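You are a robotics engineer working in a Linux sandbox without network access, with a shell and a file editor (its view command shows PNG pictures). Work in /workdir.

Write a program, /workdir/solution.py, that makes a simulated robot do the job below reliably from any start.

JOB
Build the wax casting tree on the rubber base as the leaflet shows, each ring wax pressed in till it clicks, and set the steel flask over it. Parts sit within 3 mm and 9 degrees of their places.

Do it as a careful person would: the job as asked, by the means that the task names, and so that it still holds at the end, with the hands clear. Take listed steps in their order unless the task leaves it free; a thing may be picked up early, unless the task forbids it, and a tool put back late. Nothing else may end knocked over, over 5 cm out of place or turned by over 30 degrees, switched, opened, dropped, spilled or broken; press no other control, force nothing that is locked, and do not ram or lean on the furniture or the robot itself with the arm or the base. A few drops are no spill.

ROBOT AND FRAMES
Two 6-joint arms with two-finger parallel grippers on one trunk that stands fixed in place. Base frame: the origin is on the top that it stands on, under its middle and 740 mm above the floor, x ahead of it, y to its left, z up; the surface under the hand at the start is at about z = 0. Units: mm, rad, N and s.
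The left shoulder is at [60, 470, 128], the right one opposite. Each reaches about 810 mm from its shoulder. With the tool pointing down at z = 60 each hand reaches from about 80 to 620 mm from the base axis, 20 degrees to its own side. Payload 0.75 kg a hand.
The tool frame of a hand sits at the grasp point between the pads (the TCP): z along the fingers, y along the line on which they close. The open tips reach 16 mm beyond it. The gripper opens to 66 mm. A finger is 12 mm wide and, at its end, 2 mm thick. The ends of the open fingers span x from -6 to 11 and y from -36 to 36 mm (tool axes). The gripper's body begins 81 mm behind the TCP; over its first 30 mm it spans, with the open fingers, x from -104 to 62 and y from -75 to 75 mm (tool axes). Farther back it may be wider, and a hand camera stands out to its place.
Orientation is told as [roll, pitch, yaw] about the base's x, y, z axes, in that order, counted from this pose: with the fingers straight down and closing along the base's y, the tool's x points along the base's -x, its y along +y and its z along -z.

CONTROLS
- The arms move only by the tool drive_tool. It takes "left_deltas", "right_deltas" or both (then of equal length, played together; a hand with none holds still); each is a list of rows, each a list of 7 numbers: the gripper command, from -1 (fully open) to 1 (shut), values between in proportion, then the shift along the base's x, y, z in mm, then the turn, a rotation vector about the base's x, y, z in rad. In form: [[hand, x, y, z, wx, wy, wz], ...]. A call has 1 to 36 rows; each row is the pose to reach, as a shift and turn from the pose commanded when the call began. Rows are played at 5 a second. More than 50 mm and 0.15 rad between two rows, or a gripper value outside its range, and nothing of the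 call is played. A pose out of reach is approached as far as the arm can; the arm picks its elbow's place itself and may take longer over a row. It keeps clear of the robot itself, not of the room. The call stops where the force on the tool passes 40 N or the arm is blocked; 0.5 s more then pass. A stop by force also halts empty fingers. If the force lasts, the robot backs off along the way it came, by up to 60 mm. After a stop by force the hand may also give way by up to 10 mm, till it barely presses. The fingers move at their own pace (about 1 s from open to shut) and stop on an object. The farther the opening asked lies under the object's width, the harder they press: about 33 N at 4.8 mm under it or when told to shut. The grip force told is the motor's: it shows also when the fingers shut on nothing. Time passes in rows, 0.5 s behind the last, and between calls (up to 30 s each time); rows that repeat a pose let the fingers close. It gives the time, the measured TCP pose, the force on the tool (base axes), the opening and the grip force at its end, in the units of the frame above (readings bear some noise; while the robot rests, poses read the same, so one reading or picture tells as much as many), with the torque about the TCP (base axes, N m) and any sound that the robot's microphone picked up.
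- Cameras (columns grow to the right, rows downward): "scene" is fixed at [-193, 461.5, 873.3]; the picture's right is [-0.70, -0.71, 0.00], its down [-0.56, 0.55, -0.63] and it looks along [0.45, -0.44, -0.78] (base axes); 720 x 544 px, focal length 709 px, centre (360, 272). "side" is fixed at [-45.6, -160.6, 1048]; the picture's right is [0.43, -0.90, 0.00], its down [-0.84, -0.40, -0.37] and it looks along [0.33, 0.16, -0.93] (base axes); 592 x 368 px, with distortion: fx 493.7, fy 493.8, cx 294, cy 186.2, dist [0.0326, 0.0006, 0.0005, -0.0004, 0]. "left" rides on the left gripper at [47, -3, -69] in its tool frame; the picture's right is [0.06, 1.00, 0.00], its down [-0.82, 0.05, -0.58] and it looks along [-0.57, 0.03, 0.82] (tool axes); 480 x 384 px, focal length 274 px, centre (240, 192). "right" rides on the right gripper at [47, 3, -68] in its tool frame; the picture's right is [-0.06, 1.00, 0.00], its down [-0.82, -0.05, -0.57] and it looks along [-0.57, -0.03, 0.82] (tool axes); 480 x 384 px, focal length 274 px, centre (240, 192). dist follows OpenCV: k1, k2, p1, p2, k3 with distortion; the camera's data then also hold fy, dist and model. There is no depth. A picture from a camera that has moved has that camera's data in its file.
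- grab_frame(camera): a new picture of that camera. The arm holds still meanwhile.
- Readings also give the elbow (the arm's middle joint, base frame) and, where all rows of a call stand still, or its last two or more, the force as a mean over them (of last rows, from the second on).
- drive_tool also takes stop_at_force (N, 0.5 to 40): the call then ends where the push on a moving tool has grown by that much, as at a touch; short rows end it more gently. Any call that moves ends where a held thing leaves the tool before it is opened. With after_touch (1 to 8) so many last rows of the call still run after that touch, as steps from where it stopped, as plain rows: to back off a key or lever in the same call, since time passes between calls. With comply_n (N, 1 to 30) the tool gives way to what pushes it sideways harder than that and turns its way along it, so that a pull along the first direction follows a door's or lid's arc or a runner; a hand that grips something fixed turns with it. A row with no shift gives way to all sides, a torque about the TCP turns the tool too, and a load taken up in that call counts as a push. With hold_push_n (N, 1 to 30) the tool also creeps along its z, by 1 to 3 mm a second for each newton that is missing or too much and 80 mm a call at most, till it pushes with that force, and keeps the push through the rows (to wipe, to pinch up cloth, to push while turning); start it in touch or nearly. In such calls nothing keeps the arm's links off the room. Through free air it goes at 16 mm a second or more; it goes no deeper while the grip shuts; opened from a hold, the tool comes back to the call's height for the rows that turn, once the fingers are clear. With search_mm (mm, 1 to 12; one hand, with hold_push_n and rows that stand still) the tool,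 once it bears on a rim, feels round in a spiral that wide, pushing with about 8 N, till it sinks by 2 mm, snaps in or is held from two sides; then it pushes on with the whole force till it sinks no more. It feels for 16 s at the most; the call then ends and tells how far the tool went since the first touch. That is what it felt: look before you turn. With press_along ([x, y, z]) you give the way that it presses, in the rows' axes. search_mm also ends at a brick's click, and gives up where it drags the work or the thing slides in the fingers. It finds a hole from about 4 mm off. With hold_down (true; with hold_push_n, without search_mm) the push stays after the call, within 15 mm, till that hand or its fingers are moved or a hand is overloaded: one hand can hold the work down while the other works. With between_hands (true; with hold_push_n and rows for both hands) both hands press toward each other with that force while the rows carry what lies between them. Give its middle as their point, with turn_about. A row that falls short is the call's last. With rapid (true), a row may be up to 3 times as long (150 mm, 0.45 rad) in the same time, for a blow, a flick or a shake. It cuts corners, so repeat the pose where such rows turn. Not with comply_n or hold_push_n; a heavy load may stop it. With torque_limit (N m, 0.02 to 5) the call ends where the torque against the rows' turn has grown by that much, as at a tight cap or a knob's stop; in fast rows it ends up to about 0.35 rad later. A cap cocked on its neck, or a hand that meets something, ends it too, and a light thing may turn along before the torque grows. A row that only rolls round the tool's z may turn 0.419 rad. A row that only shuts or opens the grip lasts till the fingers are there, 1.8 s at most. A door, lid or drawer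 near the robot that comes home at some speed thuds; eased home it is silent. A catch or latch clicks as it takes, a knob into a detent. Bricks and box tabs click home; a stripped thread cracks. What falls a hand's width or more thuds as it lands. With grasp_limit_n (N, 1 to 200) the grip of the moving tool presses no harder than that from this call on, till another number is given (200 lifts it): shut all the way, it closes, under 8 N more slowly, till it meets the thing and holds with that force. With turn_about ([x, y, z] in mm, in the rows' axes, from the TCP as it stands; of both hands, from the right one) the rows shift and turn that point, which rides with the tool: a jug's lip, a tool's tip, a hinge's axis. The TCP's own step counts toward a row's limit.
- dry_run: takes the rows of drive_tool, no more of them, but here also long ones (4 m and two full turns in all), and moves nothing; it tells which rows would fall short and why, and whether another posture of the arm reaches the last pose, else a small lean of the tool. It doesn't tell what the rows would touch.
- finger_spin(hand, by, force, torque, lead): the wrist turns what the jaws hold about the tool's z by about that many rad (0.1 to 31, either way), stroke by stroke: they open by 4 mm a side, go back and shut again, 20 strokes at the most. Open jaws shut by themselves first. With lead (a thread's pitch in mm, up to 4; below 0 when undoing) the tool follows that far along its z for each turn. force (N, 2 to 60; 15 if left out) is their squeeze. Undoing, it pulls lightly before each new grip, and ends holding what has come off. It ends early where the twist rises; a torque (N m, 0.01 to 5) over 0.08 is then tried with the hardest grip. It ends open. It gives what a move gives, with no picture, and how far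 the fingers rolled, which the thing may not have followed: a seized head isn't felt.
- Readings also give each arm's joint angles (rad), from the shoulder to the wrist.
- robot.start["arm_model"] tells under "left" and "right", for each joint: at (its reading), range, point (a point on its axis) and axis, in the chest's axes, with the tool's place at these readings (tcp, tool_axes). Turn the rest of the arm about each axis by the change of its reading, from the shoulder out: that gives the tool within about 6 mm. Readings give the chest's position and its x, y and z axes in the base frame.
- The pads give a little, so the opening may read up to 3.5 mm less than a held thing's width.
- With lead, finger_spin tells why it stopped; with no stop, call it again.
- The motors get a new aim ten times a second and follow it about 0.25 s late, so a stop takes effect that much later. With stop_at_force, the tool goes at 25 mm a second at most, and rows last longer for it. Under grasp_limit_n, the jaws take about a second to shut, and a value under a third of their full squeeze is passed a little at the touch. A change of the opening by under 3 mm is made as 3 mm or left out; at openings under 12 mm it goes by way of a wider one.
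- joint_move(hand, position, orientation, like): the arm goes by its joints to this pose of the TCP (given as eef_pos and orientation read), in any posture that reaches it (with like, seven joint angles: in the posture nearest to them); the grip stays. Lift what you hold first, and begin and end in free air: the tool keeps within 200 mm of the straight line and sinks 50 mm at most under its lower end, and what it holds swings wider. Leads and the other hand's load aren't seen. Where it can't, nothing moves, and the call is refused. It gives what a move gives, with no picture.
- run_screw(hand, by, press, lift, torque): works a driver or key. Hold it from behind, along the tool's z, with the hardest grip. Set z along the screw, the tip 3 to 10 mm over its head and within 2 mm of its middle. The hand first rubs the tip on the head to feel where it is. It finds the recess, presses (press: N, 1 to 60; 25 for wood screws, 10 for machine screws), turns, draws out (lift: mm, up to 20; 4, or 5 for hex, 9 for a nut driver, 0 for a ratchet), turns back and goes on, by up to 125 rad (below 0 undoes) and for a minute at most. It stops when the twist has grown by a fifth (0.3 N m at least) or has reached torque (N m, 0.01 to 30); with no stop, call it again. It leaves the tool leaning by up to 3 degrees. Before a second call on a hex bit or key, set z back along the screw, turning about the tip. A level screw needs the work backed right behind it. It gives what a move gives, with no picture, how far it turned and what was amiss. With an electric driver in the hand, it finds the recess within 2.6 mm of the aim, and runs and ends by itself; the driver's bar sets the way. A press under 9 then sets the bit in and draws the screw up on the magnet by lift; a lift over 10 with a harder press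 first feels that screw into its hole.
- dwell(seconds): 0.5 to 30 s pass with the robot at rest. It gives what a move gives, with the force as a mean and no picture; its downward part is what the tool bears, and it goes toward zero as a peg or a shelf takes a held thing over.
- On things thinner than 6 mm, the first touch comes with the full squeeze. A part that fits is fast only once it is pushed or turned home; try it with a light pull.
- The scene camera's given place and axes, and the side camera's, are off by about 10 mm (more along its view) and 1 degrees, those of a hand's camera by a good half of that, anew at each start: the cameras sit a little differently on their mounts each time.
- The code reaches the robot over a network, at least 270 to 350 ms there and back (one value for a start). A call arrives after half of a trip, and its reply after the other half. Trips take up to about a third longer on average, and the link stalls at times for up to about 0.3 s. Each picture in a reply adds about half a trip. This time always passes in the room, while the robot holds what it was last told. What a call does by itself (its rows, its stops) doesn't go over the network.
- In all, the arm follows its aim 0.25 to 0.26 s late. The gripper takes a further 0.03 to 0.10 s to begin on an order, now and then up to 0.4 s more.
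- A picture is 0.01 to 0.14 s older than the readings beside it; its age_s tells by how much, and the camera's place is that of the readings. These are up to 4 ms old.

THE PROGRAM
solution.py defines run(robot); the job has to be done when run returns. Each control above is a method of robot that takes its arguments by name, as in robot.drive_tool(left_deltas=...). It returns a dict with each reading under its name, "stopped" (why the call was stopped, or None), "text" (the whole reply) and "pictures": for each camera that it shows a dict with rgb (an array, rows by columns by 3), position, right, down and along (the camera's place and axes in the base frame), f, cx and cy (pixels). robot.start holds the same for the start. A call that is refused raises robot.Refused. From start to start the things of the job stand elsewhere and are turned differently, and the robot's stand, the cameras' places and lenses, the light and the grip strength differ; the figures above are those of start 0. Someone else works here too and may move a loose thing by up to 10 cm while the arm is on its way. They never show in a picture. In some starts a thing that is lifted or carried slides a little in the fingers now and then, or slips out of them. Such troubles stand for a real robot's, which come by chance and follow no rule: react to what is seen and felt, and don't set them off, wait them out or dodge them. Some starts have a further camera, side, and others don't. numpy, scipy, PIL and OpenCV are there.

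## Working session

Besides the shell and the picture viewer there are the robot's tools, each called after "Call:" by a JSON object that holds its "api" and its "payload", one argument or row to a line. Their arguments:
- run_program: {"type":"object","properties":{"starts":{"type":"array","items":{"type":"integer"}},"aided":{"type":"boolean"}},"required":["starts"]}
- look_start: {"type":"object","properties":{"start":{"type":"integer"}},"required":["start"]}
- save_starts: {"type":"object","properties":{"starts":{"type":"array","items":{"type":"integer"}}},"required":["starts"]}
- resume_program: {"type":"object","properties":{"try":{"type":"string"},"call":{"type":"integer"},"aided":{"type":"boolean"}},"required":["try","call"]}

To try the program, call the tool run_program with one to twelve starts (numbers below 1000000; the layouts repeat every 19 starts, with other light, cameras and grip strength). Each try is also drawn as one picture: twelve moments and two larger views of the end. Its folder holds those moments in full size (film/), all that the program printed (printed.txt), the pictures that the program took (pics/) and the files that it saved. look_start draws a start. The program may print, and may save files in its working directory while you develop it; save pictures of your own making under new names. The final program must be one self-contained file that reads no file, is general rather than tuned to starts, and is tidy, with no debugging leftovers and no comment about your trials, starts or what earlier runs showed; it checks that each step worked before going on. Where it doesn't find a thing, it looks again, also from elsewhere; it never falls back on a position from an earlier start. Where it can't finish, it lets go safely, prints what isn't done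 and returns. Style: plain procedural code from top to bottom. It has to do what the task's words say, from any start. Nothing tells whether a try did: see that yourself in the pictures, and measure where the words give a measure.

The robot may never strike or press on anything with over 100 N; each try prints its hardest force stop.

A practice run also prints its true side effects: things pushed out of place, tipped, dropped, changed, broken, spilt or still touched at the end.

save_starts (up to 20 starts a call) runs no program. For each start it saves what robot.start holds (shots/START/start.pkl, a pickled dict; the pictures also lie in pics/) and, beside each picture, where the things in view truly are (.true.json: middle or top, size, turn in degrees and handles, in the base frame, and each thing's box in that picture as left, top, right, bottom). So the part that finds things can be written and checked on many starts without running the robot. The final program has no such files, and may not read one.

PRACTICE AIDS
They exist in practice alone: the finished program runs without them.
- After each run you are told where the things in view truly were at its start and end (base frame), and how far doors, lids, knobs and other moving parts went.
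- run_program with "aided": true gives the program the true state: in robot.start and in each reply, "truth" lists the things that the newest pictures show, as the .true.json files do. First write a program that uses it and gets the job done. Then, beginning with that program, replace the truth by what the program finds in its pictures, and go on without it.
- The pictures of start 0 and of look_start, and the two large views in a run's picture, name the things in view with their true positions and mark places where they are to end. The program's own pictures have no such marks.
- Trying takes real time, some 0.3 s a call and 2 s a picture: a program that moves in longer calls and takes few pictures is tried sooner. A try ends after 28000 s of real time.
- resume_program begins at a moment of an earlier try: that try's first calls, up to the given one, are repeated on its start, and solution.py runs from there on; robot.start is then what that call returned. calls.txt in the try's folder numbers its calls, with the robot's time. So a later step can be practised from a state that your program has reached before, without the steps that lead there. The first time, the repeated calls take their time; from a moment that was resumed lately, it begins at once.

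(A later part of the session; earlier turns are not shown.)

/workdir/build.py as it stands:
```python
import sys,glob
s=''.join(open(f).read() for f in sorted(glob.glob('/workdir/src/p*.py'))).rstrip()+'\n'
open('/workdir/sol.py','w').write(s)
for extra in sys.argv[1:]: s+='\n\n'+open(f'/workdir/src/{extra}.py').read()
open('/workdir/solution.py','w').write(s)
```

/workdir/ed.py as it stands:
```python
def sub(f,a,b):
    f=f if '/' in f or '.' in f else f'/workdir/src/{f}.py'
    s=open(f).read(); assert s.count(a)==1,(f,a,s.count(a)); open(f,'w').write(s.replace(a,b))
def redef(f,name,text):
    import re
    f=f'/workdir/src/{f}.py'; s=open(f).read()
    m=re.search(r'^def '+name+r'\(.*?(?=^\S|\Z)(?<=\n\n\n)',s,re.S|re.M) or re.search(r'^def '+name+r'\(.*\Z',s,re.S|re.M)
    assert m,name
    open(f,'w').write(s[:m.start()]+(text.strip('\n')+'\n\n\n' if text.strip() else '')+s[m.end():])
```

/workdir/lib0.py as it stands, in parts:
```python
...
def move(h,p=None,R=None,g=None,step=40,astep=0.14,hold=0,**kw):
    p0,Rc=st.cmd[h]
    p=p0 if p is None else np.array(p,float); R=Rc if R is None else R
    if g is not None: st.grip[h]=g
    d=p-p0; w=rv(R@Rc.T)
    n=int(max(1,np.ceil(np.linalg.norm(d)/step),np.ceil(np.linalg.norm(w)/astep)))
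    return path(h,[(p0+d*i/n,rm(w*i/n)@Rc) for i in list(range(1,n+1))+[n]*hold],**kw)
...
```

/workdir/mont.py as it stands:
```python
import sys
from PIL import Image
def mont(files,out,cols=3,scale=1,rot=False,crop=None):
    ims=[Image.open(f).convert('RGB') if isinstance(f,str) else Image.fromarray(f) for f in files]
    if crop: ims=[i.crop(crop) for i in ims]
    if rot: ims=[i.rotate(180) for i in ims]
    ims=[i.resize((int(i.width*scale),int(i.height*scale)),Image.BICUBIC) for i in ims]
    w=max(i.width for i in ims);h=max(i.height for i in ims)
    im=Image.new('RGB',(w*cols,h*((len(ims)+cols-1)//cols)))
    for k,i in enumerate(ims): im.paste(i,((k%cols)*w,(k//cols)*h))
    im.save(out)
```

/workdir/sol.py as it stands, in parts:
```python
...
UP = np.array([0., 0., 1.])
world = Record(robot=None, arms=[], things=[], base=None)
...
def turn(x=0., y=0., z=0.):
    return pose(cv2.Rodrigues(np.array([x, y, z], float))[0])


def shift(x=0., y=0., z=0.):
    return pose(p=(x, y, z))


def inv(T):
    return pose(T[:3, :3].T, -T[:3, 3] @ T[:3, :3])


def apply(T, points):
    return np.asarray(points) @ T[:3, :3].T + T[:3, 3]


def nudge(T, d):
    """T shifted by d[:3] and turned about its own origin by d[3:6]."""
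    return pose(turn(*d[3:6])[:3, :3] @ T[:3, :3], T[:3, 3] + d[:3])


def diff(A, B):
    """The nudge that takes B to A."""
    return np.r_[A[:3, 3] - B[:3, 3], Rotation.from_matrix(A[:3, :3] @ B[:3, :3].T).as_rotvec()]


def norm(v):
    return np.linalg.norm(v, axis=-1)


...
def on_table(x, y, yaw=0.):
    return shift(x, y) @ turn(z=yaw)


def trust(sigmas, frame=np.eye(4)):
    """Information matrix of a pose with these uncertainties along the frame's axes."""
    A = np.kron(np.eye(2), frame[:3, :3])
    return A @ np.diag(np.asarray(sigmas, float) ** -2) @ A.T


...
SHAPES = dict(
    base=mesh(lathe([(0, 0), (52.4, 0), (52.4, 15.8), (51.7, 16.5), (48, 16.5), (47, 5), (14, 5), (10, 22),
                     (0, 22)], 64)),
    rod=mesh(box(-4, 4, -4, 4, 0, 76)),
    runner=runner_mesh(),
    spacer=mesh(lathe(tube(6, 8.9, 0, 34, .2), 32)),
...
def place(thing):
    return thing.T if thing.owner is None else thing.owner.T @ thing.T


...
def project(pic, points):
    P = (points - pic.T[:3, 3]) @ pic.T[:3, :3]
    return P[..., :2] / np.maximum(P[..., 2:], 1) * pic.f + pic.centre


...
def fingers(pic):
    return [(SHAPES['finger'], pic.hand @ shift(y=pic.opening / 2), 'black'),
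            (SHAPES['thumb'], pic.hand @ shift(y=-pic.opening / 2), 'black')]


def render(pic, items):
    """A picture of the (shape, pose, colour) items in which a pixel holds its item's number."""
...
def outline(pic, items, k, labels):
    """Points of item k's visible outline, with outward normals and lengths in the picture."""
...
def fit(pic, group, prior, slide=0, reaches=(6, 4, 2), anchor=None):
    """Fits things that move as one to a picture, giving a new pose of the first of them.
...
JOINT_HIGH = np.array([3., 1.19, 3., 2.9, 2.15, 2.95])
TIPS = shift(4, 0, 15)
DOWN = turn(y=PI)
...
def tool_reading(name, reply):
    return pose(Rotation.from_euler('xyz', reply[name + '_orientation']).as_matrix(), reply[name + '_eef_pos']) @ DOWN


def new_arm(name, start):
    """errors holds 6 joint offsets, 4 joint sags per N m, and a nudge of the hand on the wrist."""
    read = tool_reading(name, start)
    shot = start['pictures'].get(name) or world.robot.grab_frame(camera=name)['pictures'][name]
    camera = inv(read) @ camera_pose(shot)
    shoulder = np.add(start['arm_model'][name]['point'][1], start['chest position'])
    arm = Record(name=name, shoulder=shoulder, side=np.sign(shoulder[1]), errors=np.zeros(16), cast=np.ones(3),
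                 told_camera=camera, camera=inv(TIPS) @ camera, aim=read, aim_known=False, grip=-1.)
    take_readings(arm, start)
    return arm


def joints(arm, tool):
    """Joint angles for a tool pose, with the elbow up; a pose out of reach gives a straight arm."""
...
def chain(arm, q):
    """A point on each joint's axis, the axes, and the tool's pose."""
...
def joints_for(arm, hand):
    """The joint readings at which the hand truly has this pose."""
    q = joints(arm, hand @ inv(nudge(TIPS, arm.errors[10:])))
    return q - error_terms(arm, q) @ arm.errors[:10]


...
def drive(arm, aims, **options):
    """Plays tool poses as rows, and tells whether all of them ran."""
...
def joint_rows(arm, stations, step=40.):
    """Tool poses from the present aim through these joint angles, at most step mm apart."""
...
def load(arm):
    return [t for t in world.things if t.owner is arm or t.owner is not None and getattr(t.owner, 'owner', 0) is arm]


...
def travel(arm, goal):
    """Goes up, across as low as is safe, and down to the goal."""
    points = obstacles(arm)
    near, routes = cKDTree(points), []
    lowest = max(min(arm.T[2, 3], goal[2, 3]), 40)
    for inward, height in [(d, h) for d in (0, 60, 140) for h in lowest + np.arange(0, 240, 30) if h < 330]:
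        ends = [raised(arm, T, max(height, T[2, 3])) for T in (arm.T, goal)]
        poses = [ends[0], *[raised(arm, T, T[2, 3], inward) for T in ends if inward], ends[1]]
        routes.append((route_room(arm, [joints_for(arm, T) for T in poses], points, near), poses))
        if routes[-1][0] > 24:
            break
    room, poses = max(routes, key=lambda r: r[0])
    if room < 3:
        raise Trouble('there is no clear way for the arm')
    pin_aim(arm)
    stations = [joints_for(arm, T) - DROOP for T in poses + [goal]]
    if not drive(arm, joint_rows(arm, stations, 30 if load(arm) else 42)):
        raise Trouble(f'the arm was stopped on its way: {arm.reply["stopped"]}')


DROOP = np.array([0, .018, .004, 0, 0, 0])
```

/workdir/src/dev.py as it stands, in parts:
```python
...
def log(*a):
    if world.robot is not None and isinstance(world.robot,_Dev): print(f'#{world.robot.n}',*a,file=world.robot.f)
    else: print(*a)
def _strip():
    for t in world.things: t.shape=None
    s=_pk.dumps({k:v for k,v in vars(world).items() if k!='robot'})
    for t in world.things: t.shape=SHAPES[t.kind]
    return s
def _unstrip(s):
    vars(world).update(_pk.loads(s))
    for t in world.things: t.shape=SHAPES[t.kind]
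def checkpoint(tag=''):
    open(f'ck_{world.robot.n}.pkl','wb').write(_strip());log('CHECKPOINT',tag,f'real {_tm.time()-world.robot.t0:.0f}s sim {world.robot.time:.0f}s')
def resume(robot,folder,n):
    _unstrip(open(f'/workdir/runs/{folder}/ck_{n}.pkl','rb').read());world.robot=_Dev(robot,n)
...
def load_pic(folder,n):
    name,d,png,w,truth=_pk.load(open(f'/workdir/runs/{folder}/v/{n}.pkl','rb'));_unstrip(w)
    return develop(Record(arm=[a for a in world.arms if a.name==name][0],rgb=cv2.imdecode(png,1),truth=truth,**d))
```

Call:
{"api": "run_program", "payload": {
  "starts": [0,7],
  "aided": true
}}

```text
start 0: the program crashed; ended at 168 s after 102 calls; force stops 0; side effects: none; picture: runs/011_start0/film.png
truly, at the start (base frame, mm): rubber sprue base middle [222.0, 23.0, 11.0], turned -16.0 degrees; red sprue rod middle [360.0, 120.0, 42.0], turned -90.0 degrees; orange wax runner middle [100.0, 189.0, 6.0], turned 65.0 degrees; red wax spacer middle [405.0, -145.0, 17.0], turned 177.0 degrees; yellow wax runner middle [442.0, 409.0, 6.0], turned -158.0 degrees; steel casting flask middle [372.0, -364.0, 60.0], turned -162.0 degrees; blue ring wax middle [270.0, 310.0, 25.0], turned 0.0 degrees; blue ring wax middle [270.0, 270.0, 25.0], turned 0.0 degrees; blue ring wax middle [270.0, 230.0, 25.0], turned 0.0 degrees; blue ring wax middle [270.0, 190.0, 25.0], turned 0.0 degrees; green ring wax middle [247.0, -87.0, 4.0], turned 140.0 degrees; green ring wax middle [416.0, -50.0, 4.0], turned -109.0 degrees; green ring wax middle [116.0, -90.0, 4.0], turned 36.0 degrees; green ring wax middle [407.0, 3.0, 4.0], turned -64.0 degrees; purple ring wax middle [311.0, -221.0, 5.0], turned -68.0 degrees; casting leaflet middle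 [586.0, 73.0, 133.0], turned -84.0 degrees
truly, at the end (base frame, mm): rubber sprue base middle [222.0, 23.0, 11.0], turned -16.0 degrees; red sprue rod middle [360.0, 120.0, 42.0], turned -90.0 degrees; orange wax runner middle [100.0, 189.0, 6.0], turned 65.0 degrees; red wax spacer middle [405.0, -145.0, 17.0], turned 177.0 degrees; yellow wax runner middle [442.0, 409.0, 6.0], turned -158.0 degrees; steel casting flask middle [372.0, -364.0, 60.0], turned -162.0 degrees; blue ring wax middle [270.0, 310.0, 25.0], turned 0.0 degrees; blue ring wax middle [270.0, 270.0, 25.0], turned 0.0 degrees; blue ring wax middle [270.0, 230.0, 25.0], turned 0.0 degrees; blue ring wax middle [270.0, 190.0, 25.0], turned 0.0 degrees; green ring wax middle [247.0, -87.0, 4.0], turned 140.0 degrees; green ring wax middle [416.0, -50.0, 4.0], turned -109.0 degrees; green ring wax middle [116.0, -90.0, 4.0], turned 36.0 degrees; green ring wax middle [407.0, 3.0, 4.0], turned -64.0 degrees; purple ring wax middle [311.0, -221.0, 5.0], turned -68.0 degrees; casting leaflet middle [586.0, 73.0, 133.0], turned -84.0 degrees
Traceback (most recent call last):
  File "solution.py", line 983, in run
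    go(tag,[q+R*k for k in prof])
    ~~^^^^^^^^^^^^^^^^^^^^^^^^^^^
  File "solution.py", line 977, in go
    drive(arm,[chain(arm,q)[2] for q in sts]);r0=arm.read
    ~~~~~^^^^^^^^^^^^^^^^^^^^^^^^^^^^^^^^^^^^
  File "solution.py", line 551, in drive
    reply = world.robot.drive_tool(**{arm.name + '_deltas': rows}, **options)
  File "solution.py", line 934, in call
    s.n+=1;rep=fn(**kw);s.note(rep);s.time=rep.get('time',s.time)
               ~~^^^^^^
Refused: row 1 steps farther than a row can; nothing moved

start 7: the program crashed; ended at 177 s after 102 calls; force stops 0; side effects: none; picture: runs/011_start7/film.png
truly, at the start (base frame, mm): rubber sprue base middle [288.0, 36.0, 11.0], turned 93.0 degrees; red sprue rod middle [360.0, 120.0, 42.0], turned -90.0 degrees; orange wax runner middle [346.0, 263.0, 6.0], turned -83.0 degrees; red wax spacer middle [364.0, -229.0, 17.0], turned 88.0 degrees; yellow wax runner middle [344.0, 358.0, 6.0], turned 106.0 degrees; steel casting flask middle [417.0, -138.0, 60.0], turned -56.0 degrees; blue ring wax middle [270.0, 310.0, 25.0], turned 0.0 degrees; blue ring wax middle [270.0, 270.0, 25.0], turned 0.0 degrees; blue ring wax middle [270.0, 230.0, 25.0], turned 0.0 degrees; blue ring wax middle [270.0, 190.0, 25.0], turned 0.0 degrees; green ring wax middle [411.0, -358.0, 4.0], turned -42.0 degrees; green ring wax middle [188.0, -21.0, 4.0], turned -5.0 degrees; green ring wax middle [437.0, -290.0, 4.0], turned -4.0 degrees; green ring wax middle [243.0, -420.0, 4.0], turned 19.0 degrees; purple ring wax middle [309.0, -141.0, 5.0], turned -160.0 degrees; casting leaflet middle [601.0, -12.0, 133.0], turned -89.0 degrees
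truly, at the end (base frame, mm): rubber sprue base middle [288.0, 36.0, 11.0], turned 93.0 degrees; red sprue rod middle [360.0, 120.0, 42.0], turned -90.0 degrees; orange wax runner middle [346.0, 263.0, 6.0], turned -83.0 degrees; red wax spacer middle [364.0, -229.0, 17.0], turned 88.0 degrees; yellow wax runner middle [344.0, 358.0, 6.0], turned 106.0 degrees; steel casting flask middle [417.0, -138.0, 60.0], turned -56.0 degrees; blue ring wax middle [270.0, 310.0, 25.0], turned 0.0 degrees; blue ring wax middle [270.0, 270.0, 25.0], turned 0.0 degrees; blue ring wax middle [270.0, 230.0, 25.0], turned 0.0 degrees; blue ring wax middle [270.0, 190.0, 25.0], turned 0.0 degrees; green ring wax middle [411.0, -358.0, 4.0], turned -42.0 degrees; green ring wax middle [188.0, -21.0, 4.0], turned -5.0 degrees; green ring wax middle [437.0, -290.0, 4.0], turned -4.0 degrees; green ring wax middle [243.0, -420.0, 4.0], turned 19.0 degrees; purple ring wax middle [309.0, -141.0, 5.0], turned -160.0 degrees; casting leaflet middle [601.0, -12.0, 133.0], turned -89.0 degrees
Traceback (most recent call last):
  File "solution.py", line 983, in run
    go(tag,[q+R*k for k in prof])
    ~~^^^^^^^^^^^^^^^^^^^^^^^^^^^
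  File "solution.py", line 977, in go
    drive(arm,[chain(arm,q)[2] for q in sts]);r0=arm.read
    ~~~~~^^^^^^^^^^^^^^^^^^^^^^^^^^^^^^^^^^^^
  File "solution.py", line 551, in drive
    reply = world.robot.drive_tool(**{arm.name + '_deltas': rows}, **options)
  File "solution.py", line 934, in call
    s.n+=1;rep=fn(**kw);s.note(rep);s.time=rep.get('time',s.time)
               ~~^^^^^^
Refused: row 1 steps farther than a row can; nothing moved
```

```bash
cd /workdir && ls runs/011_start0 && cat runs/011_start0/log.txt && sed -n '44,50p' runs/011_start0/calls.txt | cut -c1-150 && cat > dv.py <<'EOF'
exec(open('/workdir/sol.py').read()+open('/workdir/src/dev.py').read())
from mont import mont
import glob,sys,time
def picnums(folder): return sorted(int(f.split('/')[-1][:-4]) for f in glob.glob(f'/workdir/runs/{folder}/v/*.pkl'))
def overlay(pic,things=None,scale=1,crop=None):
    im=cv2.resize(pic.rgb,None,fx=scale,fy=scale,interpolation=cv2.INTER_CUBIC)
    items=[(t.shape,place(t),t.colour) for t in (things if things is not None else world.things)]+fingers(pic)
    lab=render(pic,items)
    for k in range(len(items)):
        P,n,l=outline(pic,items,k,lab)
        if len(P):
            for u in ((project(pic,P)+.5)*scale-.5).round().astype(int): im[u[1]:u[1]+1+(scale>2),u[0]:u[0]+1+(scale>2)]=(255,0,255) if items[k][2] not in('purple','red','orange') else (0,255,255)
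    if crop is not None:
        c,r=crop;u=project(pic,np.array(c,float)) if len(c)==3 else np.array(c)
        x,y=(np.clip(u,r,[480-r,384-r])*scale).astype(int);r=int(r*scale);im=im[y-r:y+r,x-r:x+r].copy()
    cv2.putText(im,str(getattr(pic,'n','')),(3,14),0,.5,(255,255,0),1)
    return im
EOF
cat > a1.py <<'EOF'
from dv import *
for f in sys.argv[1:]:
    ns=[n for n in picnums(f) if n>46];rows=[]
    for n in ns:
        pic=load_pic(f,n);arm=pic.arm;b=world.base
        T0=b.T.copy()
        r=fit(pic,[b],trust([10,10,10,.02,.02,.001]),10,(6,4,2,2))
        qa=joints(arm,arm.aim);q=joints(arm,arm.read);q1=joints(arm,tool_reading(arm.name,arm.reply))
        tip=apply(pic.hand,[0,0,40])
        rows.append(np.r_[(q-qa)*1000,(q-q1)[1:3]*1000,apply(arm.read,[0,0,55])-apply(arm.aim,[0,0,55]),apply(T0@inv(r.T),tip)-tip])
    rows=np.array(rows)
    for i in range(0,len(rows),9):
        print(f,i,'mean',rows[i+1:i+9].mean(0).round(1));print('           sd  ',rows[i+1:i+9].std(0).round(2))
EOF
python3 a1.py 011_start0 011_start7
```

```text
calls.txt
ck_46.pkl
film
film.png
log.txt
pics
printed.txt
replies.txt
solution.py
v
#46 CHECKPOINT survey real 72s sim 72s
44 69.3 s drive_tool
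45 69.6 s grab_frame
46 71.6 s drive_tool
47 98.1 s drive_tool
48 99.7 s drive_tool
49 100.1 s grab_frame
50 101.9 s drive_tool
011_start0 0 mean [ 1.1  5.7  4.8  3.7  0.6  1.4 -1.9  4.2 -2.1 -1.4 -4.4  1.2 -0.8  1.6]
           sd   [ 3.29  7.06 12.06  1.84  8.32  4.42  1.07  1.59  1.22  1.24  1.07  0.07  0.13  0.07]
011_start0 9 mean [ 1.1  2.8  9.9  1.9 -2.5  1.9 -2.5  4.8 -1.8 -1.9 -4.4  1.2 -0.7  1.6]
           sd   [2.51 2.44 4.84 1.45 3.4  2.13 1.03 1.76 1.11 0.58 1.   0.1  0.17 0.13]
011_start0 18 mean [ 1.4  0.8 13.6  4.5 -5.6  0.9 -1.9  3.9 -2.5 -1.8 -4.4  1.2 -0.8  1.6]
           sd   [0.83 2.52 4.91 1.5  3.65 2.12 0.7  1.45 0.46 0.65 0.55 0.08 0.06 0.13]
011_start7 0 mean [-0.3 11.2 -5.2  1.2  8.3  3.1  3.8 -4.9 -0.8 -1.4 -4.7  0.5 -0.6  1.1]
           sd   [ 2.9   4.9  10.43  2.15  6.43  3.89  1.93  2.12  1.59  1.07  1.32  0.1   0.13  0.11]
011_start7 9 mean [-0.2 14.9 -7.1  1.8  8.6 -0.6  3.6 -5.7 -1.  -1.2 -6.1  0.4 -0.6  1.2]
           sd   [1.14 6.24 8.91 1.96 5.16 1.52 0.5  1.3  0.73 0.52 1.63 0.1  0.11 0.12]
011_start7 18 mean [ 2.1 15.7 -4.5  1.9  7.3  0.5  4.3 -6.2 -2.3 -1.  -7.4  0.4 -0.6  1. ]
           sd   [1.34 2.64 3.1  1.17 2.01 1.82 1.84 1.72 0.74 0.58 0.86 0.04 0.09 0.07]
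```

```bash
cd /workdir && cat > a1.py <<'EOF'
from dv import *
np.set_printoptions(precision=1,floatmode='fixed')
for f in sys.argv[1:]:
    ns=[n for n in picnums(f) if n>46];rows=[]
    for n in ns:
        pic=load_pic(f,n);arm=pic.arm
        qa=joints(arm,arm.aim);q=joints(arm,arm.read);q1=joints(arm,tool_reading(arm.name,arm.reply))
        rows.append(np.r_[qa,q1,q]*1000)
    rows=np.array(rows);m=rows[:,:6].mean(0);print(m/1000, arm.reply['right_joint angles'],q1.round(3).tolist())
    for r in rows[4:]: print(' | '.join(' '.join(f'{v:5.1f}' for v in r[k:k+6]-m) for k in(0,6,12)))
EOF
python3 a1.py 011_start7; sed -n '27,30p;50,52p' runs/011_start7/replies.txt
```

```text
[ 1.1  0.8  0.7  0.0  1.6 -0.0] [1.136, 0.791, 0.0, 0.731, 0.037, 1.614, -0.03] [1.135, 0.79, 0.732, 0.037, 1.614, -0.029]
  0.4  -1.0   3.1   2.9   0.7   0.8 |   0.4  -0.1  15.2   3.2  -2.3   3.2 |   1.0   7.8   8.8   1.5   1.6   3.9
  0.9  -1.0  -2.1   1.3  -0.3  -1.2 |   3.2   0.8   7.3   3.3  -1.4   6.0 |   3.6   4.6   1.6   2.1   2.2   7.4
 -0.3   2.0   2.7  -0.9  -0.0  -1.2 |  -1.0   9.5   0.1   3.0  10.2   2.3 |  -1.0  11.0  -1.5   2.8  10.5   2.7
  0.3  -1.3  -0.6   2.3  -2.1   0.6 |   3.2   3.0   2.9   3.3  -0.2   6.1 |   4.1   6.4  -2.7   2.8   2.9   7.4
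 -2.8   1.7   1.8  -1.6   1.8  -2.8 |  -1.6  20.5 -24.2   5.0  23.5   4.5 |  -1.4  23.4 -28.1   3.8  25.0   4.1
 -1.2  -2.4  -0.2   1.8  -2.1  -2.8 |   0.4   6.9   4.8   5.3  -2.6  -0.7 |   0.7  10.2  -1.0   3.9   0.4   0.1
 -0.8  -2.1  -2.4   0.5  -1.7   0.9 |   0.6  16.4  -8.4   3.1   7.9  -0.2 |   0.8  20.5 -15.5   2.1  12.4   1.5
 -2.1   2.4  -0.7  -2.4   0.3   2.5 |  -3.3  16.3 -10.7  -1.9  12.1   0.8 |  -2.7  19.7 -14.8  -3.7  12.8   1.9
 -0.6   2.4   0.1  -0.4   0.3   2.9 |  -2.4  17.5 -14.3   5.1  14.8  -0.8 |  -1.7  21.5 -20.5   3.6  17.4   0.7
  2.4  -0.5   1.6  -0.0  -0.3   1.6 |   2.7   1.7  10.0   3.2   0.3  -1.4 |   2.8   4.5   6.1   3.3   2.6  -0.6
 -0.8   1.1   1.4   2.6  -2.8   1.3 |  -3.2   4.4  11.7   7.2  -2.0  -0.2 |  -3.2   8.0   6.9   6.5   0.0  -0.5
  2.3   2.5  -2.8   2.2   2.4   2.6 |   1.2  20.0 -10.0   3.0   9.9   0.6 |   2.3  23.0 -15.1   1.2  12.1   2.7
 -2.4   2.5   2.4   1.9  -0.6  -1.7 |  -3.5   7.8   9.0   6.1  -0.6  -3.5 |  -2.5  12.1   2.1   5.0   3.5  -2.8
  1.6   2.2  -1.3   0.2  -0.8   2.5 |   1.4  16.2  -0.7   3.1   0.2   3.3 |   2.2  20.2  -8.1   1.3   5.2   5.0
 -3.0   1.1   0.8  -2.8   0.9  -3.0 |  -0.5  14.5   0.8  -2.0   3.6  -2.6 |  -0.3  17.4  -3.8  -3.2   6.9  -1.8
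  1.3  -0.2   2.7  -2.6   1.6  -2.7 |   1.5  13.9   4.9   0.9   4.2  -4.5 |   2.5  18.7  -3.4  -1.0   9.3  -3.6
 -1.2  -0.7   2.9   0.4  -1.9  -1.7 |  -1.3  15.5  -0.7   3.0   6.2  -2.1 |  -0.8  18.1  -4.6   1.1   7.5  -0.7
  2.1  -1.9  -2.2  -1.3   0.1   0.2 |   4.4  10.2   0.5   3.3   0.2   0.3 |   4.4  14.5  -6.3   2.8   3.4   0.7
  1.6   0.1  -1.2  -0.5   1.5   0.7 |   4.2   7.2   8.7   3.0   2.9   2.2 |   4.6  11.5   0.9   1.3   7.8   3.5
  2.5  -1.1   0.4   0.6   1.6  -2.2 |   5.5   6.5   2.5   4.3   2.1  -1.5 |   5.7  14.9  -4.2   3.3   9.0  -0.9
 -0.8   2.2  -2.7   1.9  -1.0   1.9 |   2.5  15.6  -2.8   4.1   3.0   3.6 |   2.9  18.3  -7.4   3.8   6.1   4.2
 -3.2  -1.1  -2.4   0.9  -1.8   1.1 |  -3.7   8.2  -1.0   5.3   3.9  -2.6 |  -3.4  10.6  -4.9   3.3   5.2  -2.2
  2.4  -2.5   2.3  -2.6  -1.2  -0.5 |   4.7   9.3   1.4  -1.9   5.1  -1.4 |   5.6  14.0  -6.4  -2.7   9.4  -0.3
#47 t102.4 drive {'right_deltas': 19} [287.4, 34.7, 110.9] F[-7.5, -15.3, -2.7] o65.9 g0.1 {"right joints allow a turn about the tool's z of": [2.967, -2.967]}
#48 t104.1 drive {'right_deltas': 4} [290.0, 37.1, 113.8] F[-1.7, -4.7, 2.2] o65.9 g0.1 {"right joints allow a turn about the tool's z of": [2.967, -2.967]}
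#50 t106.4 drive {'right_deltas': 4} [290.4, 35.0, 113.1] F[0.9, 0.8, 3.7] o65.9 g0.0 {"right joints allow a turn about the tool's z of": [2.967, -2.967]}
#52 t108.8 drive {'right_deltas': 4} [292.2, 35.1, 113.8] F[-0.5, -1.7, 2.8] o65.9 g0.1 {"right joints allow a turn about the tool's z of": [2.967, -2.967]}
#92 t163.2 drive {'right_deltas': 8} [286.8, 36.4, 111.0] F[-2.7, -5.0, 0.3] o65.9 g0.1 {"right joints allow a turn about the tool's z of": [2.967, -2.967]}
#94 t166.4 drive {'right_deltas': 8} [286.5, 38.0, 113.3] F[-3.1, -6.3, 0.3] o65.9 g0.0 {"right joints allow a turn about the tool's z of": [2.967, -2.967]}
#96 t169.5 drive {'right_deltas': 8} [288.3, 37.9, 109.8] F[-5.3, -10.0, -1.4] o65.9 g0.1 {"right joints allow a turn about the tool's z of": [2.967, -2.967]}
```

```bash
cd /workdir && cat > src/e1.py <<'EOF'
def run(robot):
    resume(robot,'011_start0',46)
    base=world.base=[t for t in world.things if t.kind=='base'][0]
    arm=world.arms[1];data=[]
    H=on_table(*base.T[:2,3],1.2)@shift(z=85)@DOWN
    travel(arm,H);w=joints(arm,arm.aim)[0];r=np.array([np.cos(w),np.sin(w),0]);t=np.cross(UP,r);z=np.zeros(3)
    for tag,d,n in(('still',np.r_[z,z],5),('out',np.r_[r*.25,z],20),('tan',np.r_[t*.25,z],20),('down',np.r_[-UP*.25,z],16),('pitch',np.r_[z,t*.001],14)):
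        for i in range(n):
            drive(arm,[nudge(arm.aim,d)]*3)
            data.append((tag,joints(arm,arm.aim),arm.aim,arm.reply))
    _pk.dump(data,open('data.pkl','wb'))
EOF
python3 build.py dev e1
```

```text
(no output)
```

Call:
{"api": "resume_program", "payload": {
  "try": "011_start0",
  "call": 46,
  "aided": true
}}

```text
start 0: the program ran to its end; ended at 185 s after 76 calls; force stops 0; side effects: none; picture: runs/012_start0/film.png
truly, at the start (base frame, mm): rubber sprue base middle [222.0, 23.0, 11.0], turned -16.0 degrees; red sprue rod middle [360.0, 120.0, 42.0], turned -90.0 degrees; orange wax runner middle [100.0, 189.0, 6.0], turned 65.0 degrees; red wax spacer middle [405.0, -145.0, 17.0], turned 177.0 degrees; yellow wax runner middle [442.0, 409.0, 6.0], turned -158.0 degrees; steel casting flask middle [372.0, -364.0, 60.0], turned -162.0 degrees; blue ring wax middle [270.0, 310.0, 25.0], turned 0.0 degrees; blue ring wax middle [270.0, 270.0, 25.0], turned 0.0 degrees; blue ring wax middle [270.0, 230.0, 25.0], turned 0.0 degrees; blue ring wax middle [270.0, 190.0, 25.0], turned 0.0 degrees; green ring wax middle [247.0, -87.0, 4.0], turned 140.0 degrees; green ring wax middle [416.0, -50.0, 4.0], turned -109.0 degrees; green ring wax middle [116.0, -90.0, 4.0], turned 36.0 degrees; green ring wax middle [407.0, 3.0, 4.0], turned -64.0 degrees; purple ring wax middle [311.0, -221.0, 5.0], turned -68.0 degrees; casting leaflet middle [586.0, 73.0, 133.0], turned -84.0 degrees
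truly, at the end (base frame, mm): rubber sprue base middle [222.0, 23.0, 11.0], turned -16.0 degrees; red sprue rod middle [360.0, 120.0, 42.0], turned -90.0 degrees; orange wax runner middle [100.0, 189.0, 6.0], turned 65.0 degrees; red wax spacer middle [405.0, -145.0, 17.0], turned 177.0 degrees; yellow wax runner middle [442.0, 409.0, 6.0], turned -158.0 degrees; steel casting flask middle [372.0, -364.0, 60.0], turned -162.0 degrees; blue ring wax middle [270.0, 310.0, 25.0], turned 0.0 degrees; blue ring wax middle [270.0, 270.0, 25.0], turned 0.0 degrees; blue ring wax middle [270.0, 230.0, 25.0], turned 0.0 degrees; blue ring wax middle [270.0, 190.0, 25.0], turned 0.0 degrees; green ring wax middle [247.0, -87.0, 4.0], turned 140.0 degrees; green ring wax middle [416.0, -50.0, 4.0], turned -109.0 degrees; green ring wax middle [116.0, -90.0, 4.0], turned 36.0 degrees; green ring wax middle [407.0, 3.0, 4.0], turned -64.0 degrees; purple ring wax middle [311.0, -221.0, 5.0], turned -68.0 degrees; casting leaflet middle [586.0, 73.0, 133.0], turned -84.0 degrees
```

```bash
cd /workdir && cat > a2.py <<'EOF'
from dv import *
f=sorted(glob.glob('runs/*/data.pkl'))[-1];D=_pk.load(open(f,'rb'));print(f)
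_unstrip(open('runs/011_start0/ck_46.pkl','rb').read());arm=world.arms[1]
m=D[0][1];A=D[0][2];w=m[0];Rw=turn(z=w)[:3,:3]
for tag,qa,aim,rep in D:
    q=np.delete(rep['right_joint angles'],2);F=np.array(rep.get('right_mean force',rep['right_ft_force']))
    s=lambda v,p=0:' '.join(f'{x:4.{p}f}' for x in v)
    print(tag[0],s((qa-m)*1e3),'|',s((q-m)*1e3),'|',s((rep['right_eef_pos']-A[:3,3])@Rw,1),'|',s(F@Rw,1))
EOF
python3 a2.py
```

```text
Traceback (most recent call last):
  File "/workdir/a2.py", line 2, in <module>
    f=sorted(glob.glob('runs/*/data.pkl'))[-1];D=_pk.load(open(f,'rb'));print(f)
                                                 ^^^
NameError: name '_pk' is not defined
```

```bash
cd /workdir && echo "import pickle; unstrip=_unstrip" >> dv.py && sed -i 's/_pk/pickle/; s/_unstrip/unstrip/' a2.py && python3 a2.py
```

```text
runs/012_start0/data.pkl
s    0    0    0    0    0    0 |    3    2   18   -4    5    1 | -5.3  1.1 -7.0 | -13.6  0.2 -1.2
s    0    0    0    0    0    0 |    3    3   18   -4    3    1 | -5.1  0.9 -7.0 | -12.5  0.0 -1.2
s    0    0    0    0    0    0 |    3    3   17   -4    3    1 | -4.6  0.9 -6.8 | -11.9  0.2 -0.8
s    0    0    0    0    0    0 |    3    3   17   -4    3    1 | -4.4  0.8 -6.7 | -10.6  0.1 -0.3
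s    0    0    0    0    0    0 |    3    3   15   -4    3    1 | -4.3  0.7 -6.8 | -9.9  0.2 -0.6
o    0    1   -2    0    1   -0 |    3    9    8   -4    5    1 | -3.0  0.7 -7.0 | -15.6  0.4 -2.2
o    0    2   -4    0    2   -0 |    3   12    4   -4    5    1 | -2.6  0.7 -7.7 | -15.7  0.3 -2.7
o    0    3   -6    0    2   -0 |    3   14   -1   -4    9    1 | -2.0  0.6 -7.5 | -15.6  0.1 -2.4
o    0    4   -8    0    3   -0 |    3   14   -1   -4    9    1 | -1.6  0.7 -7.4 | -11.9 -0.2 -1.4
o    0    5   -9    0    4   -0 |    3   16   -3   -4    9    1 | -1.5  0.7 -7.3 | -10.6  0.2 -1.4
o    0    7  -11    0    5   -0 |    3   16   -3   -4    9    1 | -1.4  0.6 -7.4 | -9.7  0.4 -1.2
o    0    8  -13    0    6   -0 |    3   17   -8   -4   12    1 | -1.0  0.4 -7.6 | -15.9 -0.1 -2.5
o    0    9  -15    0    7   -0 |    3   19  -10   -4   12    1 | -0.9  0.4 -7.6 | -14.6  0.3 -2.4
o    0   10  -17    0    7   -0 |    3   19  -10   -4   12    1 | -0.8  0.3 -7.6 | -10.9  0.2 -0.9
o    0   11  -19    0    8   -0 |    1   19  -10   -4   12    1 | -0.7  0.3 -7.7 | -9.2 -0.0 -0.1
o    0   12  -21    0    9   -0 |    1   19  -10   -4   12    1 | -0.5  0.3 -7.7 | -8.5  0.0 -0.1
o    0   13  -23    0   10   -0 |    1   23  -17   -4   15    1 |  0.3  0.3 -7.3 | -16.0  0.2 -2.8
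o    0   14  -25    0   11   -0 |    1   24  -18   -4   15    1 |  0.4  0.4 -7.2 | -14.4  0.0 -2.4
o    0   15  -27    0   11   -0 |    1   28  -22   -4   15    1 |  1.3  0.2 -8.3 | -15.6  0.3 -2.6
o    0   16  -29    0   12   -0 |    1   28  -23   -4   15    1 |  1.4  0.2 -8.3 | -14.7  0.1 -1.9
o    0   18  -31    0   13   -0 |    1   28  -23   -4   15    1 |  1.5  0.1 -8.2 | -13.6 -0.2 -1.5
o    0   19  -33    0   14   -0 |    1   30  -25   -4   15   -1 |  1.7  0.0 -8.2 | -11.0  0.4 -1.4
o    0   20  -35    0   15   -0 |    1   30  -25   -4   17   -1 |  1.7 -0.0 -8.2 | -10.1  0.3 -1.6
o    0   21  -37    0   16   -0 |    1   30  -27   -4   17   -1 |  1.7 -0.0 -8.1 | -15.1  0.1 -2.6
o    0   22  -39    0   17   -0 |    1   30  -27   -4   17   -1 |  1.9 -0.1 -8.1 | -13.6 -0.1 -1.9
t    0   22  -39    0   17    0 |    1   31  -29   -4   19   -1 |  2.1  0.1 -8.2 | -12.5 -0.1 -1.4
t    1   22  -39    0   17    1 |    1   31  -29   -4   19   -1 |  2.1  0.1 -8.2 | -5.4  0.1 -0.0
t    1   22  -39    0   17    1 |    1   31  -29   -4   19   -1 |  2.1  0.1 -8.3 | -4.4  0.3  0.4
t    2   22  -39    0   17    2 |    1   31  -29   -4   19   -1 |  2.1  0.1 -8.4 | -4.1  0.1  0.1
t    2   22  -39    0   17    2 |    1   31  -29   -4   19   -1 |  2.2  0.1 -8.5 | -5.7 -0.3 -0.9
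t    3   22  -39    0   17    3 |    1   31  -29   -4   19   -1 |  2.2  0.0 -8.5 | -6.2  0.4 -0.8
t    3   22  -39    0   17    3 |    1   31  -29   -4   19   -1 |  2.2  0.0 -8.6 | -2.8  0.3  0.5
t    4   22  -39    0   17    4 |    1   33  -30   -4   19   -1 |  2.1  0.1 -8.6 | -10.7 -0.1 -1.8
t    4   22  -39    0   17    4 |    1   33  -30   -4   19   -1 |  2.2  0.2 -8.6 | -10.8 -0.2 -1.5
t    5   22  -39    0   17    5 |    1   33  -30   -4   21   -1 |  2.3  0.3 -8.6 | -10.0 -0.4 -1.2
t    5   22  -39    0   17    5 |    1   33  -32   -4   21   -1 |  2.4  0.4 -8.6 | -9.1 -0.3 -0.8
t    6   22  -39    0   17    6 |    1   33  -32   -4   21   -1 |  2.5  0.4 -8.6 | -8.5 -0.1 -0.5
t    6   22  -39    0   17    6 |    1   35  -32   -4   21   -1 |  2.7  0.3 -8.7 | -7.9 -0.2 -0.7
t    7   22  -39    0   17    6 |    3   35  -32   -4   21    1 |  2.6  1.0 -8.6 | -2.3 -0.1  0.9
t    7   22  -39    0   17    7 |    5   35  -32   -4   21    3 |  2.7  1.9 -8.8 | -0.7 -0.4  1.1
t    8   22  -39    0   17    7 |    5   35  -32   -4   19    3 |  2.7  2.0 -9.0 | -1.4 -0.4  1.4
t    8   22  -39    0   17    8 |    5   35  -32   -4   19    3 |  2.7  2.0 -9.1 | -1.3 -0.3  0.9
t    9   22  -39    0   17    8 |    6   35  -32   -4   19    5 |  2.6  3.0 -9.2 | -2.4 -0.1  0.3
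t    9   22  -39    0   17    9 |    6   35  -32   -4   19    5 |  2.6  3.0 -9.2 | -7.5 -0.2 -1.0
t   10   22  -39    0   17    9 |    8   35  -32   -4   21    6 |  2.5  3.4 -9.2 | -12.3 -0.2 -2.4
d   10   22  -38    0   16    9 |    8   36  -34   -4   21    6 |  2.7  3.5 -9.1 | -11.7 -0.5 -2.0
d   10   22  -37    0   15    9 |    8   36  -34   -4   21    6 |  2.8  3.5 -9.0 | -14.1  0.1 -2.1
d   10   22  -37    0   14    9 |    8   36  -36   -4   21    6 |  2.9  3.5 -9.0 | -5.5 -0.6 -0.2
d   10   22  -36    0   14    9 |    8   36  -36   -4   21    6 |  2.9  3.5 -9.2 | -0.3  0.1  1.2
d   10   23  -35    0   13    9 |    8   36  -36   -4   21    6 |  3.1  3.2 -9.4 | -4.0  0.1  0.8
d   10   23  -35    0   12    9 |    8   36  -34   -4   21    6 |  3.1  3.2 -9.5 |  0.5 -0.1  1.4
d   10   23  -34    0   11    9 |    8   36  -34   -4   17    6 |  3.7  3.2 -9.8 |  3.7 -0.1  2.6
d   10   23  -33    0   11    9 |    8   38  -34   -4   17    6 |  3.7  3.2 -9.9 | -5.4  0.2  0.1
d   10   23  -33    0   10    9 |    8   38  -34   -4   17    6 |  3.8  3.4 -9.8 | -5.4 -0.3  0.2
d   10   23  -32    0    9    9 |    8   38  -34   -4   17    6 |  3.8  3.4 -9.9 | -4.9  0.3 -0.2
d   10   23  -31    0    8    9 |    8   38  -34   -4   17    6 |  3.8  3.4 -10.1 | -0.4  0.2  1.8
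d   10   23  -31    0    8    9 |    8   38  -34   -4   17    6 |  3.7  3.4 -10.3 | -0.4  0.2  1.6
d   10   23  -30    0    7    9 |    8   38  -34   -4   17    6 |  3.5  3.3 -10.5 | -1.0 -0.1  1.8
d   10   23  -29    0    6    9 |    8   38  -34   -4   17    6 |  3.5  3.3 -10.6 | -1.2 -0.3  1.3
d   10   24  -29    0    5    9 |    8   38  -34   -4   17    6 |  3.5  3.3 -10.8 | -0.5 -0.0  1.4
d   10   24  -28    0    4    9 |    8   40  -34   -4   17    6 |  3.5  3.3 -11.0 | -1.3 -0.0  1.6
p   10   25  -30    0    6    9 |    8   40  -34   -4   15    6 |  3.5  3.0 -11.1 | -1.6  0.2  1.1
p   10   25  -31    0    8    9 |    8   40  -34   -4   15    6 |  3.5  3.1 -11.2 | -1.4 -0.1  1.1
p    9   26  -33    0    9    9 |    8   40  -32   -4   14    6 |  3.9  3.0 -11.5 |  3.6 -0.0  2.8
p    9   27  -34    0   11    9 |    8   40  -32   -4   12    6 |  3.9  3.5 -11.6 |  3.5 -0.2  3.3
p    9   28  -36    0   13    9 |    8   40  -32   -4   12    6 |  3.8  3.5 -11.9 |  2.7 -0.4  2.5
p    9   29  -37    0   15    9 |    8   40  -27   -4   10    6 |  3.2  3.3 -13.5 |  8.4  0.0  2.7
p    9   30  -39    0   16    9 |    8   40  -27   -4   10    6 |  3.1  3.3 -13.5 | -1.9 -0.1 -0.3
p    9   31  -41    0   18    9 |    8   40  -37   -4   29    6 |  2.1  3.4 -10.2 | -14.1  0.1 -2.8
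p    9   32  -42    0   20    9 |    8   42  -39   -4   29    6 |  2.3  3.4 -10.1 | -15.3 -0.1 -2.1
p    9   33  -44    0   21    9 |    8   42  -39   -4   29    6 |  2.4  3.5 -10.1 | -14.4 -0.2 -2.2
p    9   33  -45    0   23    9 |    8   42  -41   -2   29    6 |  2.5  3.4 -10.1 | -12.8 -0.3 -1.7
p    9   34  -47    0   25    9 |    8   42  -41   -2   29    6 |  2.6  3.4 -10.2 |  0.1  0.1  1.8
p    9   35  -48    0   26    9 |    8   42  -41   -2   29    6 |  2.5  3.4 -10.4 | -0.3  0.1  2.2
p    9   36  -50    0   28    9 |    8   43  -39   -2   29    6 |  2.5  3.4 -10.6 | -0.2  0.1  1.8
```

```bash
cd /workdir
cat > src/e1.py <<'EOF'
def run(robot):
    resume(robot,'011_start0',46)
    base=world.base=[t for t in world.things if t.kind=='base'][0]
    arm=world.arms[1];data=[]
    H=on_table(60,-100,1.5708)@shift(z=105)@DOWN
    H=on_table(520,-470,0)@shift(z=105)@DOWN
    travel(arm,H);A=on_table(520,-470,0)@shift(z=125)@DOWN;drive(arm,joint_rows(arm,[joints(arm,A)]))
    R=np.array([.02,-.045,-.03,.025,.03,.025]);E=np.eye(6)
    for tag,d,n in(('same',0*E[0],10),('x',.2*E[0],14),('y',.2*E[1],14),('pitch',.0015*E[4],14)):
        for i in range(n):
            q=joints(arm,nudge(A,d*i))
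            drive(arm,[chain(arm,q+R*k)[2] for k in [1,1,.5,.25,.12,.05,0,0]])
            data.append((tag,joints(arm,arm.aim),arm.aim,arm.reply))
    _pk.dump(data,open('data.pkl','wb'))
EOF
python3 build.py dev e1
```

```text
(no output)
```

Call:
{"api": "resume_program", "payload": {
  "try": "011_start0",
  "call": 46
}}

```text
start 0: the program ran to its end; ended at 203 s after 54 calls; force stops 0; side effects: none; picture: runs/013_start0/film.png
truly, at the start (base frame, mm): rubber sprue base middle [222.0, 23.0, 11.0], turned -16.0 degrees; red sprue rod middle [360.0, 120.0, 42.0], turned -90.0 degrees; orange wax runner middle [100.0, 189.0, 6.0], turned 65.0 degrees; red wax spacer middle [405.0, -145.0, 17.0], turned 177.0 degrees; yellow wax runner middle [442.0, 409.0, 6.0], turned -158.0 degrees; steel casting flask middle [372.0, -364.0, 60.0], turned -162.0 degrees; blue ring wax middle [270.0, 310.0, 25.0], turned 0.0 degrees; blue ring wax middle [270.0, 270.0, 25.0], turned 0.0 degrees; blue ring wax middle [270.0, 230.0, 25.0], turned 0.0 degrees; blue ring wax middle [270.0, 190.0, 25.0], turned 0.0 degrees; green ring wax middle [247.0, -87.0, 4.0], turned 140.0 degrees; green ring wax middle [416.0, -50.0, 4.0], turned -109.0 degrees; green ring wax middle [116.0, -90.0, 4.0], turned 36.0 degrees; green ring wax middle [407.0, 3.0, 4.0], turned -64.0 degrees; purple ring wax middle [311.0, -221.0, 5.0], turned -68.0 degrees; casting leaflet middle [586.0, 73.0, 133.0], turned -84.0 degrees
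truly, at the end (base frame, mm): rubber sprue base middle [222.0, 23.0, 11.0], turned -16.0 degrees; red sprue rod middle [360.0, 120.0, 42.0], turned -90.0 degrees; orange wax runner middle [100.0, 189.0, 6.0], turned 65.0 degrees; red wax spacer middle [405.0, -145.0, 17.0], turned 177.0 degrees; yellow wax runner middle [442.0, 409.0, 6.0], turned -158.0 degrees; steel casting flask middle [372.0, -364.0, 60.0], turned -162.0 degrees; blue ring wax middle [270.0, 310.0, 25.0], turned 0.0 degrees; blue ring wax middle [270.0, 270.0, 25.0], turned 0.0 degrees; blue ring wax middle [270.0, 230.0, 25.0], turned 0.0 degrees; blue ring wax middle [270.0, 190.0, 25.0], turned 0.0 degrees; green ring wax middle [247.0, -87.0, 4.0], turned 140.0 degrees; green ring wax middle [416.0, -50.0, 4.0], turned -109.0 degrees; green ring wax middle [116.0, -90.0, 4.0], turned 36.0 degrees; green ring wax middle [407.0, 3.0, 4.0], turned -64.0 degrees; purple ring wax middle [311.0, -221.0, 5.0], turned -68.0 degrees
```

```bash
cd /workdir && python3 a2.py | cut -d'|' -f2- | tr -s ' '
```

```text
runs/013_start0/data.pkl
 -2 6 2 3 1 -5 | -0.7 -0.5 -3.4 | 0.1 0.5 2.3
 2 2 7 5 -4 3 | -1.1 1.6 -3.0 | 1.7 -0.3 4.5
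 0 13 1 3 1 2 | -0.3 0.5 -5.8 | -6.6 0.3 -0.2
 2 2 7 3 -4 2 | -0.9 1.6 -3.3 | -2.0 0.5 2.6
 2 8 -1 5 5 2 | -0.4 1.7 -3.0 | 0.8 0.1 3.6
 2 6 6 2 1 2 | -1.4 1.4 -3.6 | -3.6 -0.9 2.3
 2 2 6 3 1 2 | -1.6 1.9 -2.2 | -0.0 0.3 3.2
 2 4 6 2 -1 -2 | -1.2 1.3 -3.5 | 1.7 -0.5 2.1
 0 6 4 3 -1 0 | -0.6 0.9 -3.5 | -1.7 0.2 1.7
 3 4 -1 2 3 0 | -0.1 1.8 -1.4 | 1.4 0.4 4.6
 2 4 2 5 -1 5 | -0.6 1.5 -2.3 | 1.2 -0.1 3.1
 0 8 4 3 1 2 | -0.7 0.6 -4.5 | -5.3 0.4 0.7
 -2 9 1 3 -1 -2 | -0.0 0.2 -4.8 | -5.2 -0.0 1.0
 3 6 1 3 5 3 | -1.1 2.5 -3.1 | -1.2 0.3 2.6
 2 11 -6 5 6 2 | 0.7 2.1 -2.8 | 1.4 0.6 3.6
 2 13 -5 -0 6 2 | 0.2 1.2 -4.5 | -5.5 -0.7 0.6
 2 9 -3 3 -1 0 | 1.1 1.6 -3.0 | 0.9 0.1 4.1
 3 11 -10 3 6 5 | 1.4 2.2 -2.1 | 1.3 -0.1 4.7
 3 11 -8 -2 8 3 | 0.9 1.3 -2.0 | 1.7 -0.2 4.4
 2 9 -1 2 -1 0 | 0.2 1.4 -4.1 | 0.1 0.2 2.8
 3 9 -6 3 5 3 | 1.2 2.0 -2.5 | 0.7 0.3 4.0
 0 16 -1 3 3 2 | -0.1 0.8 -7.1 | -9.2 0.1 -0.9
 0 11 -5 3 1 0 | 1.2 0.9 -3.2 | 0.3 1.2 3.6
 2 16 -15 2 8 0 | 2.4 1.4 -2.8 | 1.0 0.5 4.1
 0 6 4 -2 -1 3 | -0.5 -0.3 -3.4 | 1.1 -1.1 3.1
 0 2 9 2 -4 0 | -1.4 0.5 -3.6 | -1.5 0.9 2.9
 3 2 2 3 1 0 | -0.7 2.1 -2.2 | 0.7 0.6 4.4
 2 -1 11 3 -2 2 | -1.8 1.5 -2.7 | -1.5 -0.1 2.7
 0 9 -5 3 6 0 | -0.0 0.5 -2.5 | 3.0 0.7 3.6
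 2 4 7 2 -4 -2 | -1.1 1.3 -3.8 | -0.1 0.5 3.8
 7 2 7 -0 -2 3 | -1.5 3.3 -3.1 | 1.5 1.2 3.9
 5 2 11 2 -6 5 | -1.6 2.3 -3.8 | -2.2 0.2 1.3
 5 4 11 3 -2 5 | -2.5 2.9 -5.1 | -6.6 0.1 0.4
 3 11 -1 3 3 0 | -0.2 2.3 -4.6 | -6.0 0.6 0.8
 5 8 -1 2 1 2 | 0.1 3.1 -3.1 | -1.4 -0.0 1.9
 5 13 -1 -0 3 5 | -0.2 2.4 -5.3 | -6.5 0.8 -0.2
 9 4 4 2 1 7 | -1.1 4.7 -3.2 | 2.5 -0.2 3.9
 10 -1 11 2 -1 5 | -2.6 4.8 -3.0 | -2.1 0.4 1.9
 2 -3 14 5 -4 3 | -2.8 1.6 -3.2 | 2.4 0.3 3.9
 2 2 4 3 3 3 | -1.3 1.7 -2.6 | 0.1 -0.2 3.1
 5 4 4 2 5 9 | -1.6 2.9 -2.6 | 1.0 0.7 4.1
 0 6 1 3 6 3 | -1.4 0.6 -2.3 | -0.7 0.1 1.7
 0 6 -1 5 5 2 | -0.4 0.9 -2.3 | 0.9 -0.1 3.9
 2 13 -10 -2 13 0 | -0.2 0.7 -3.0 | 0.2 -0.2 2.8
 2 8 -1 2 8 -2 | -1.3 1.0 -3.3 | 0.7 0.5 4.3
 2 9 -5 3 12 5 | -1.1 1.4 -3.0 | 1.0 0.4 3.0
 2 11 -6 2 13 3 | -1.0 1.4 -3.5 | 1.9 -0.9 3.9
 0 13 -10 3 20 0 | -1.3 0.7 -2.9 | 1.8 -0.5 5.2
 2 18 -10 3 24 0 | -2.0 1.5 -5.3 | -5.9 1.4 -0.1
 2 20 -15 5 27 0 | -1.6 2.1 -4.5 | -5.6 -0.5 0.4
 3 18 -17 -0 27 2 | -0.9 1.6 -3.5 | 0.4 0.0 2.7
 5 16 -13 2 24 7 | -1.0 2.7 -3.3 | 2.3 -0.8 4.1
```

```bash
cd /workdir
python3 - <<'EOF'
from ed import *
sub('p5',"""DROOP = np.array([0, .018, .004, 0, 0, 0])
""",'''def steer(arm, goal, step=6., free=True):
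    """Moves the hand straight to the goal, leading each joint by the lag that it has in that direction."""
    way = diff(goal, arm.T)
    count = int(max(norm(way[:3]) / step, norm(way[3:]) / .06)) + 1
    path = np.array([joints_for(arm, nudge(arm.T, way * k / count)) for k in range(count + 1)])
    rising = .5 + np.clip((path[-1] - path[0]) / .003, -.5, .5)
    share = np.array([1 - rising, rising])
    drive(arm, joint_rows(arm, np.r_[path, path[-1:]] - (share * arm.lag).sum(0)))
    if free and not arm.reply['stopped']:
        arm.lag += share * np.clip(joints(arm, arm.read) - path[-1], -.02, .02) * LEARN


LEARN = .35
''')
sub('p5',"joints_for(arm, T) - DROOP for","joints_for(arm, T) - arm.lag.mean(0) for")
sub('p3',"aim_known=False, grip=-1.)","aim_known=False, grip=-1.,\n                 lag=USUAL_LAG.copy())")
sub('p3',"TIPS = shift","# How far the joints end beyond their aim after a falling move and after a rising move.\nUSUAL_LAG = np.array([[.003, .027, .008, .003, .004, .002], [-.003, .005, -.003, -.003, -.002, -.002]])\nTIPS = shift")
sub('dev',"    for t in world.things: t.shape=SHAPES[t.kind]\ndef check","    for t in world.things: t.shape=SHAPES[t.kind]\n    for a in world.arms: vars(a).setdefault('lag',USUAL_LAG.copy())\ndef check")
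EOF
cat > src/e1.py <<'EOF'
def run(robot):
    resume(robot,'011_start0',46)
    base=world.base=[t for t in world.things if t.kind=='base'][0]
    rng=np.random.default_rng(0)
    for arm,H in((world.arms[0],on_table(380,400,0)@shift(z=60)@DOWN),(world.arms[1],on_table(*base.T[:2,3],1.2)@shift(z=70)@DOWN)):
        travel(arm,H);E=[]
        for i in range(12):
            G=nudge(H,np.r_[rng.uniform(-3,3,3),rng.uniform(-.01,.01,3)]);e=[]
            for g in (shift(z=20)@G,G,G,G,shift(z=-3)@G):
                steer(arm,g);e.append(apply(inv(g),arm.T[:3,3]))
            E.append(e)
        E=np.array(E);print(E[:2].reshape(2,-1).round(1));print('mean',E[2:].mean(0).ravel());print('sd',E[2:].std(0).ravel());print((arm.lag*1e3).round())
EOF
python3 build.py dev e1
```

```text
(no output)
```

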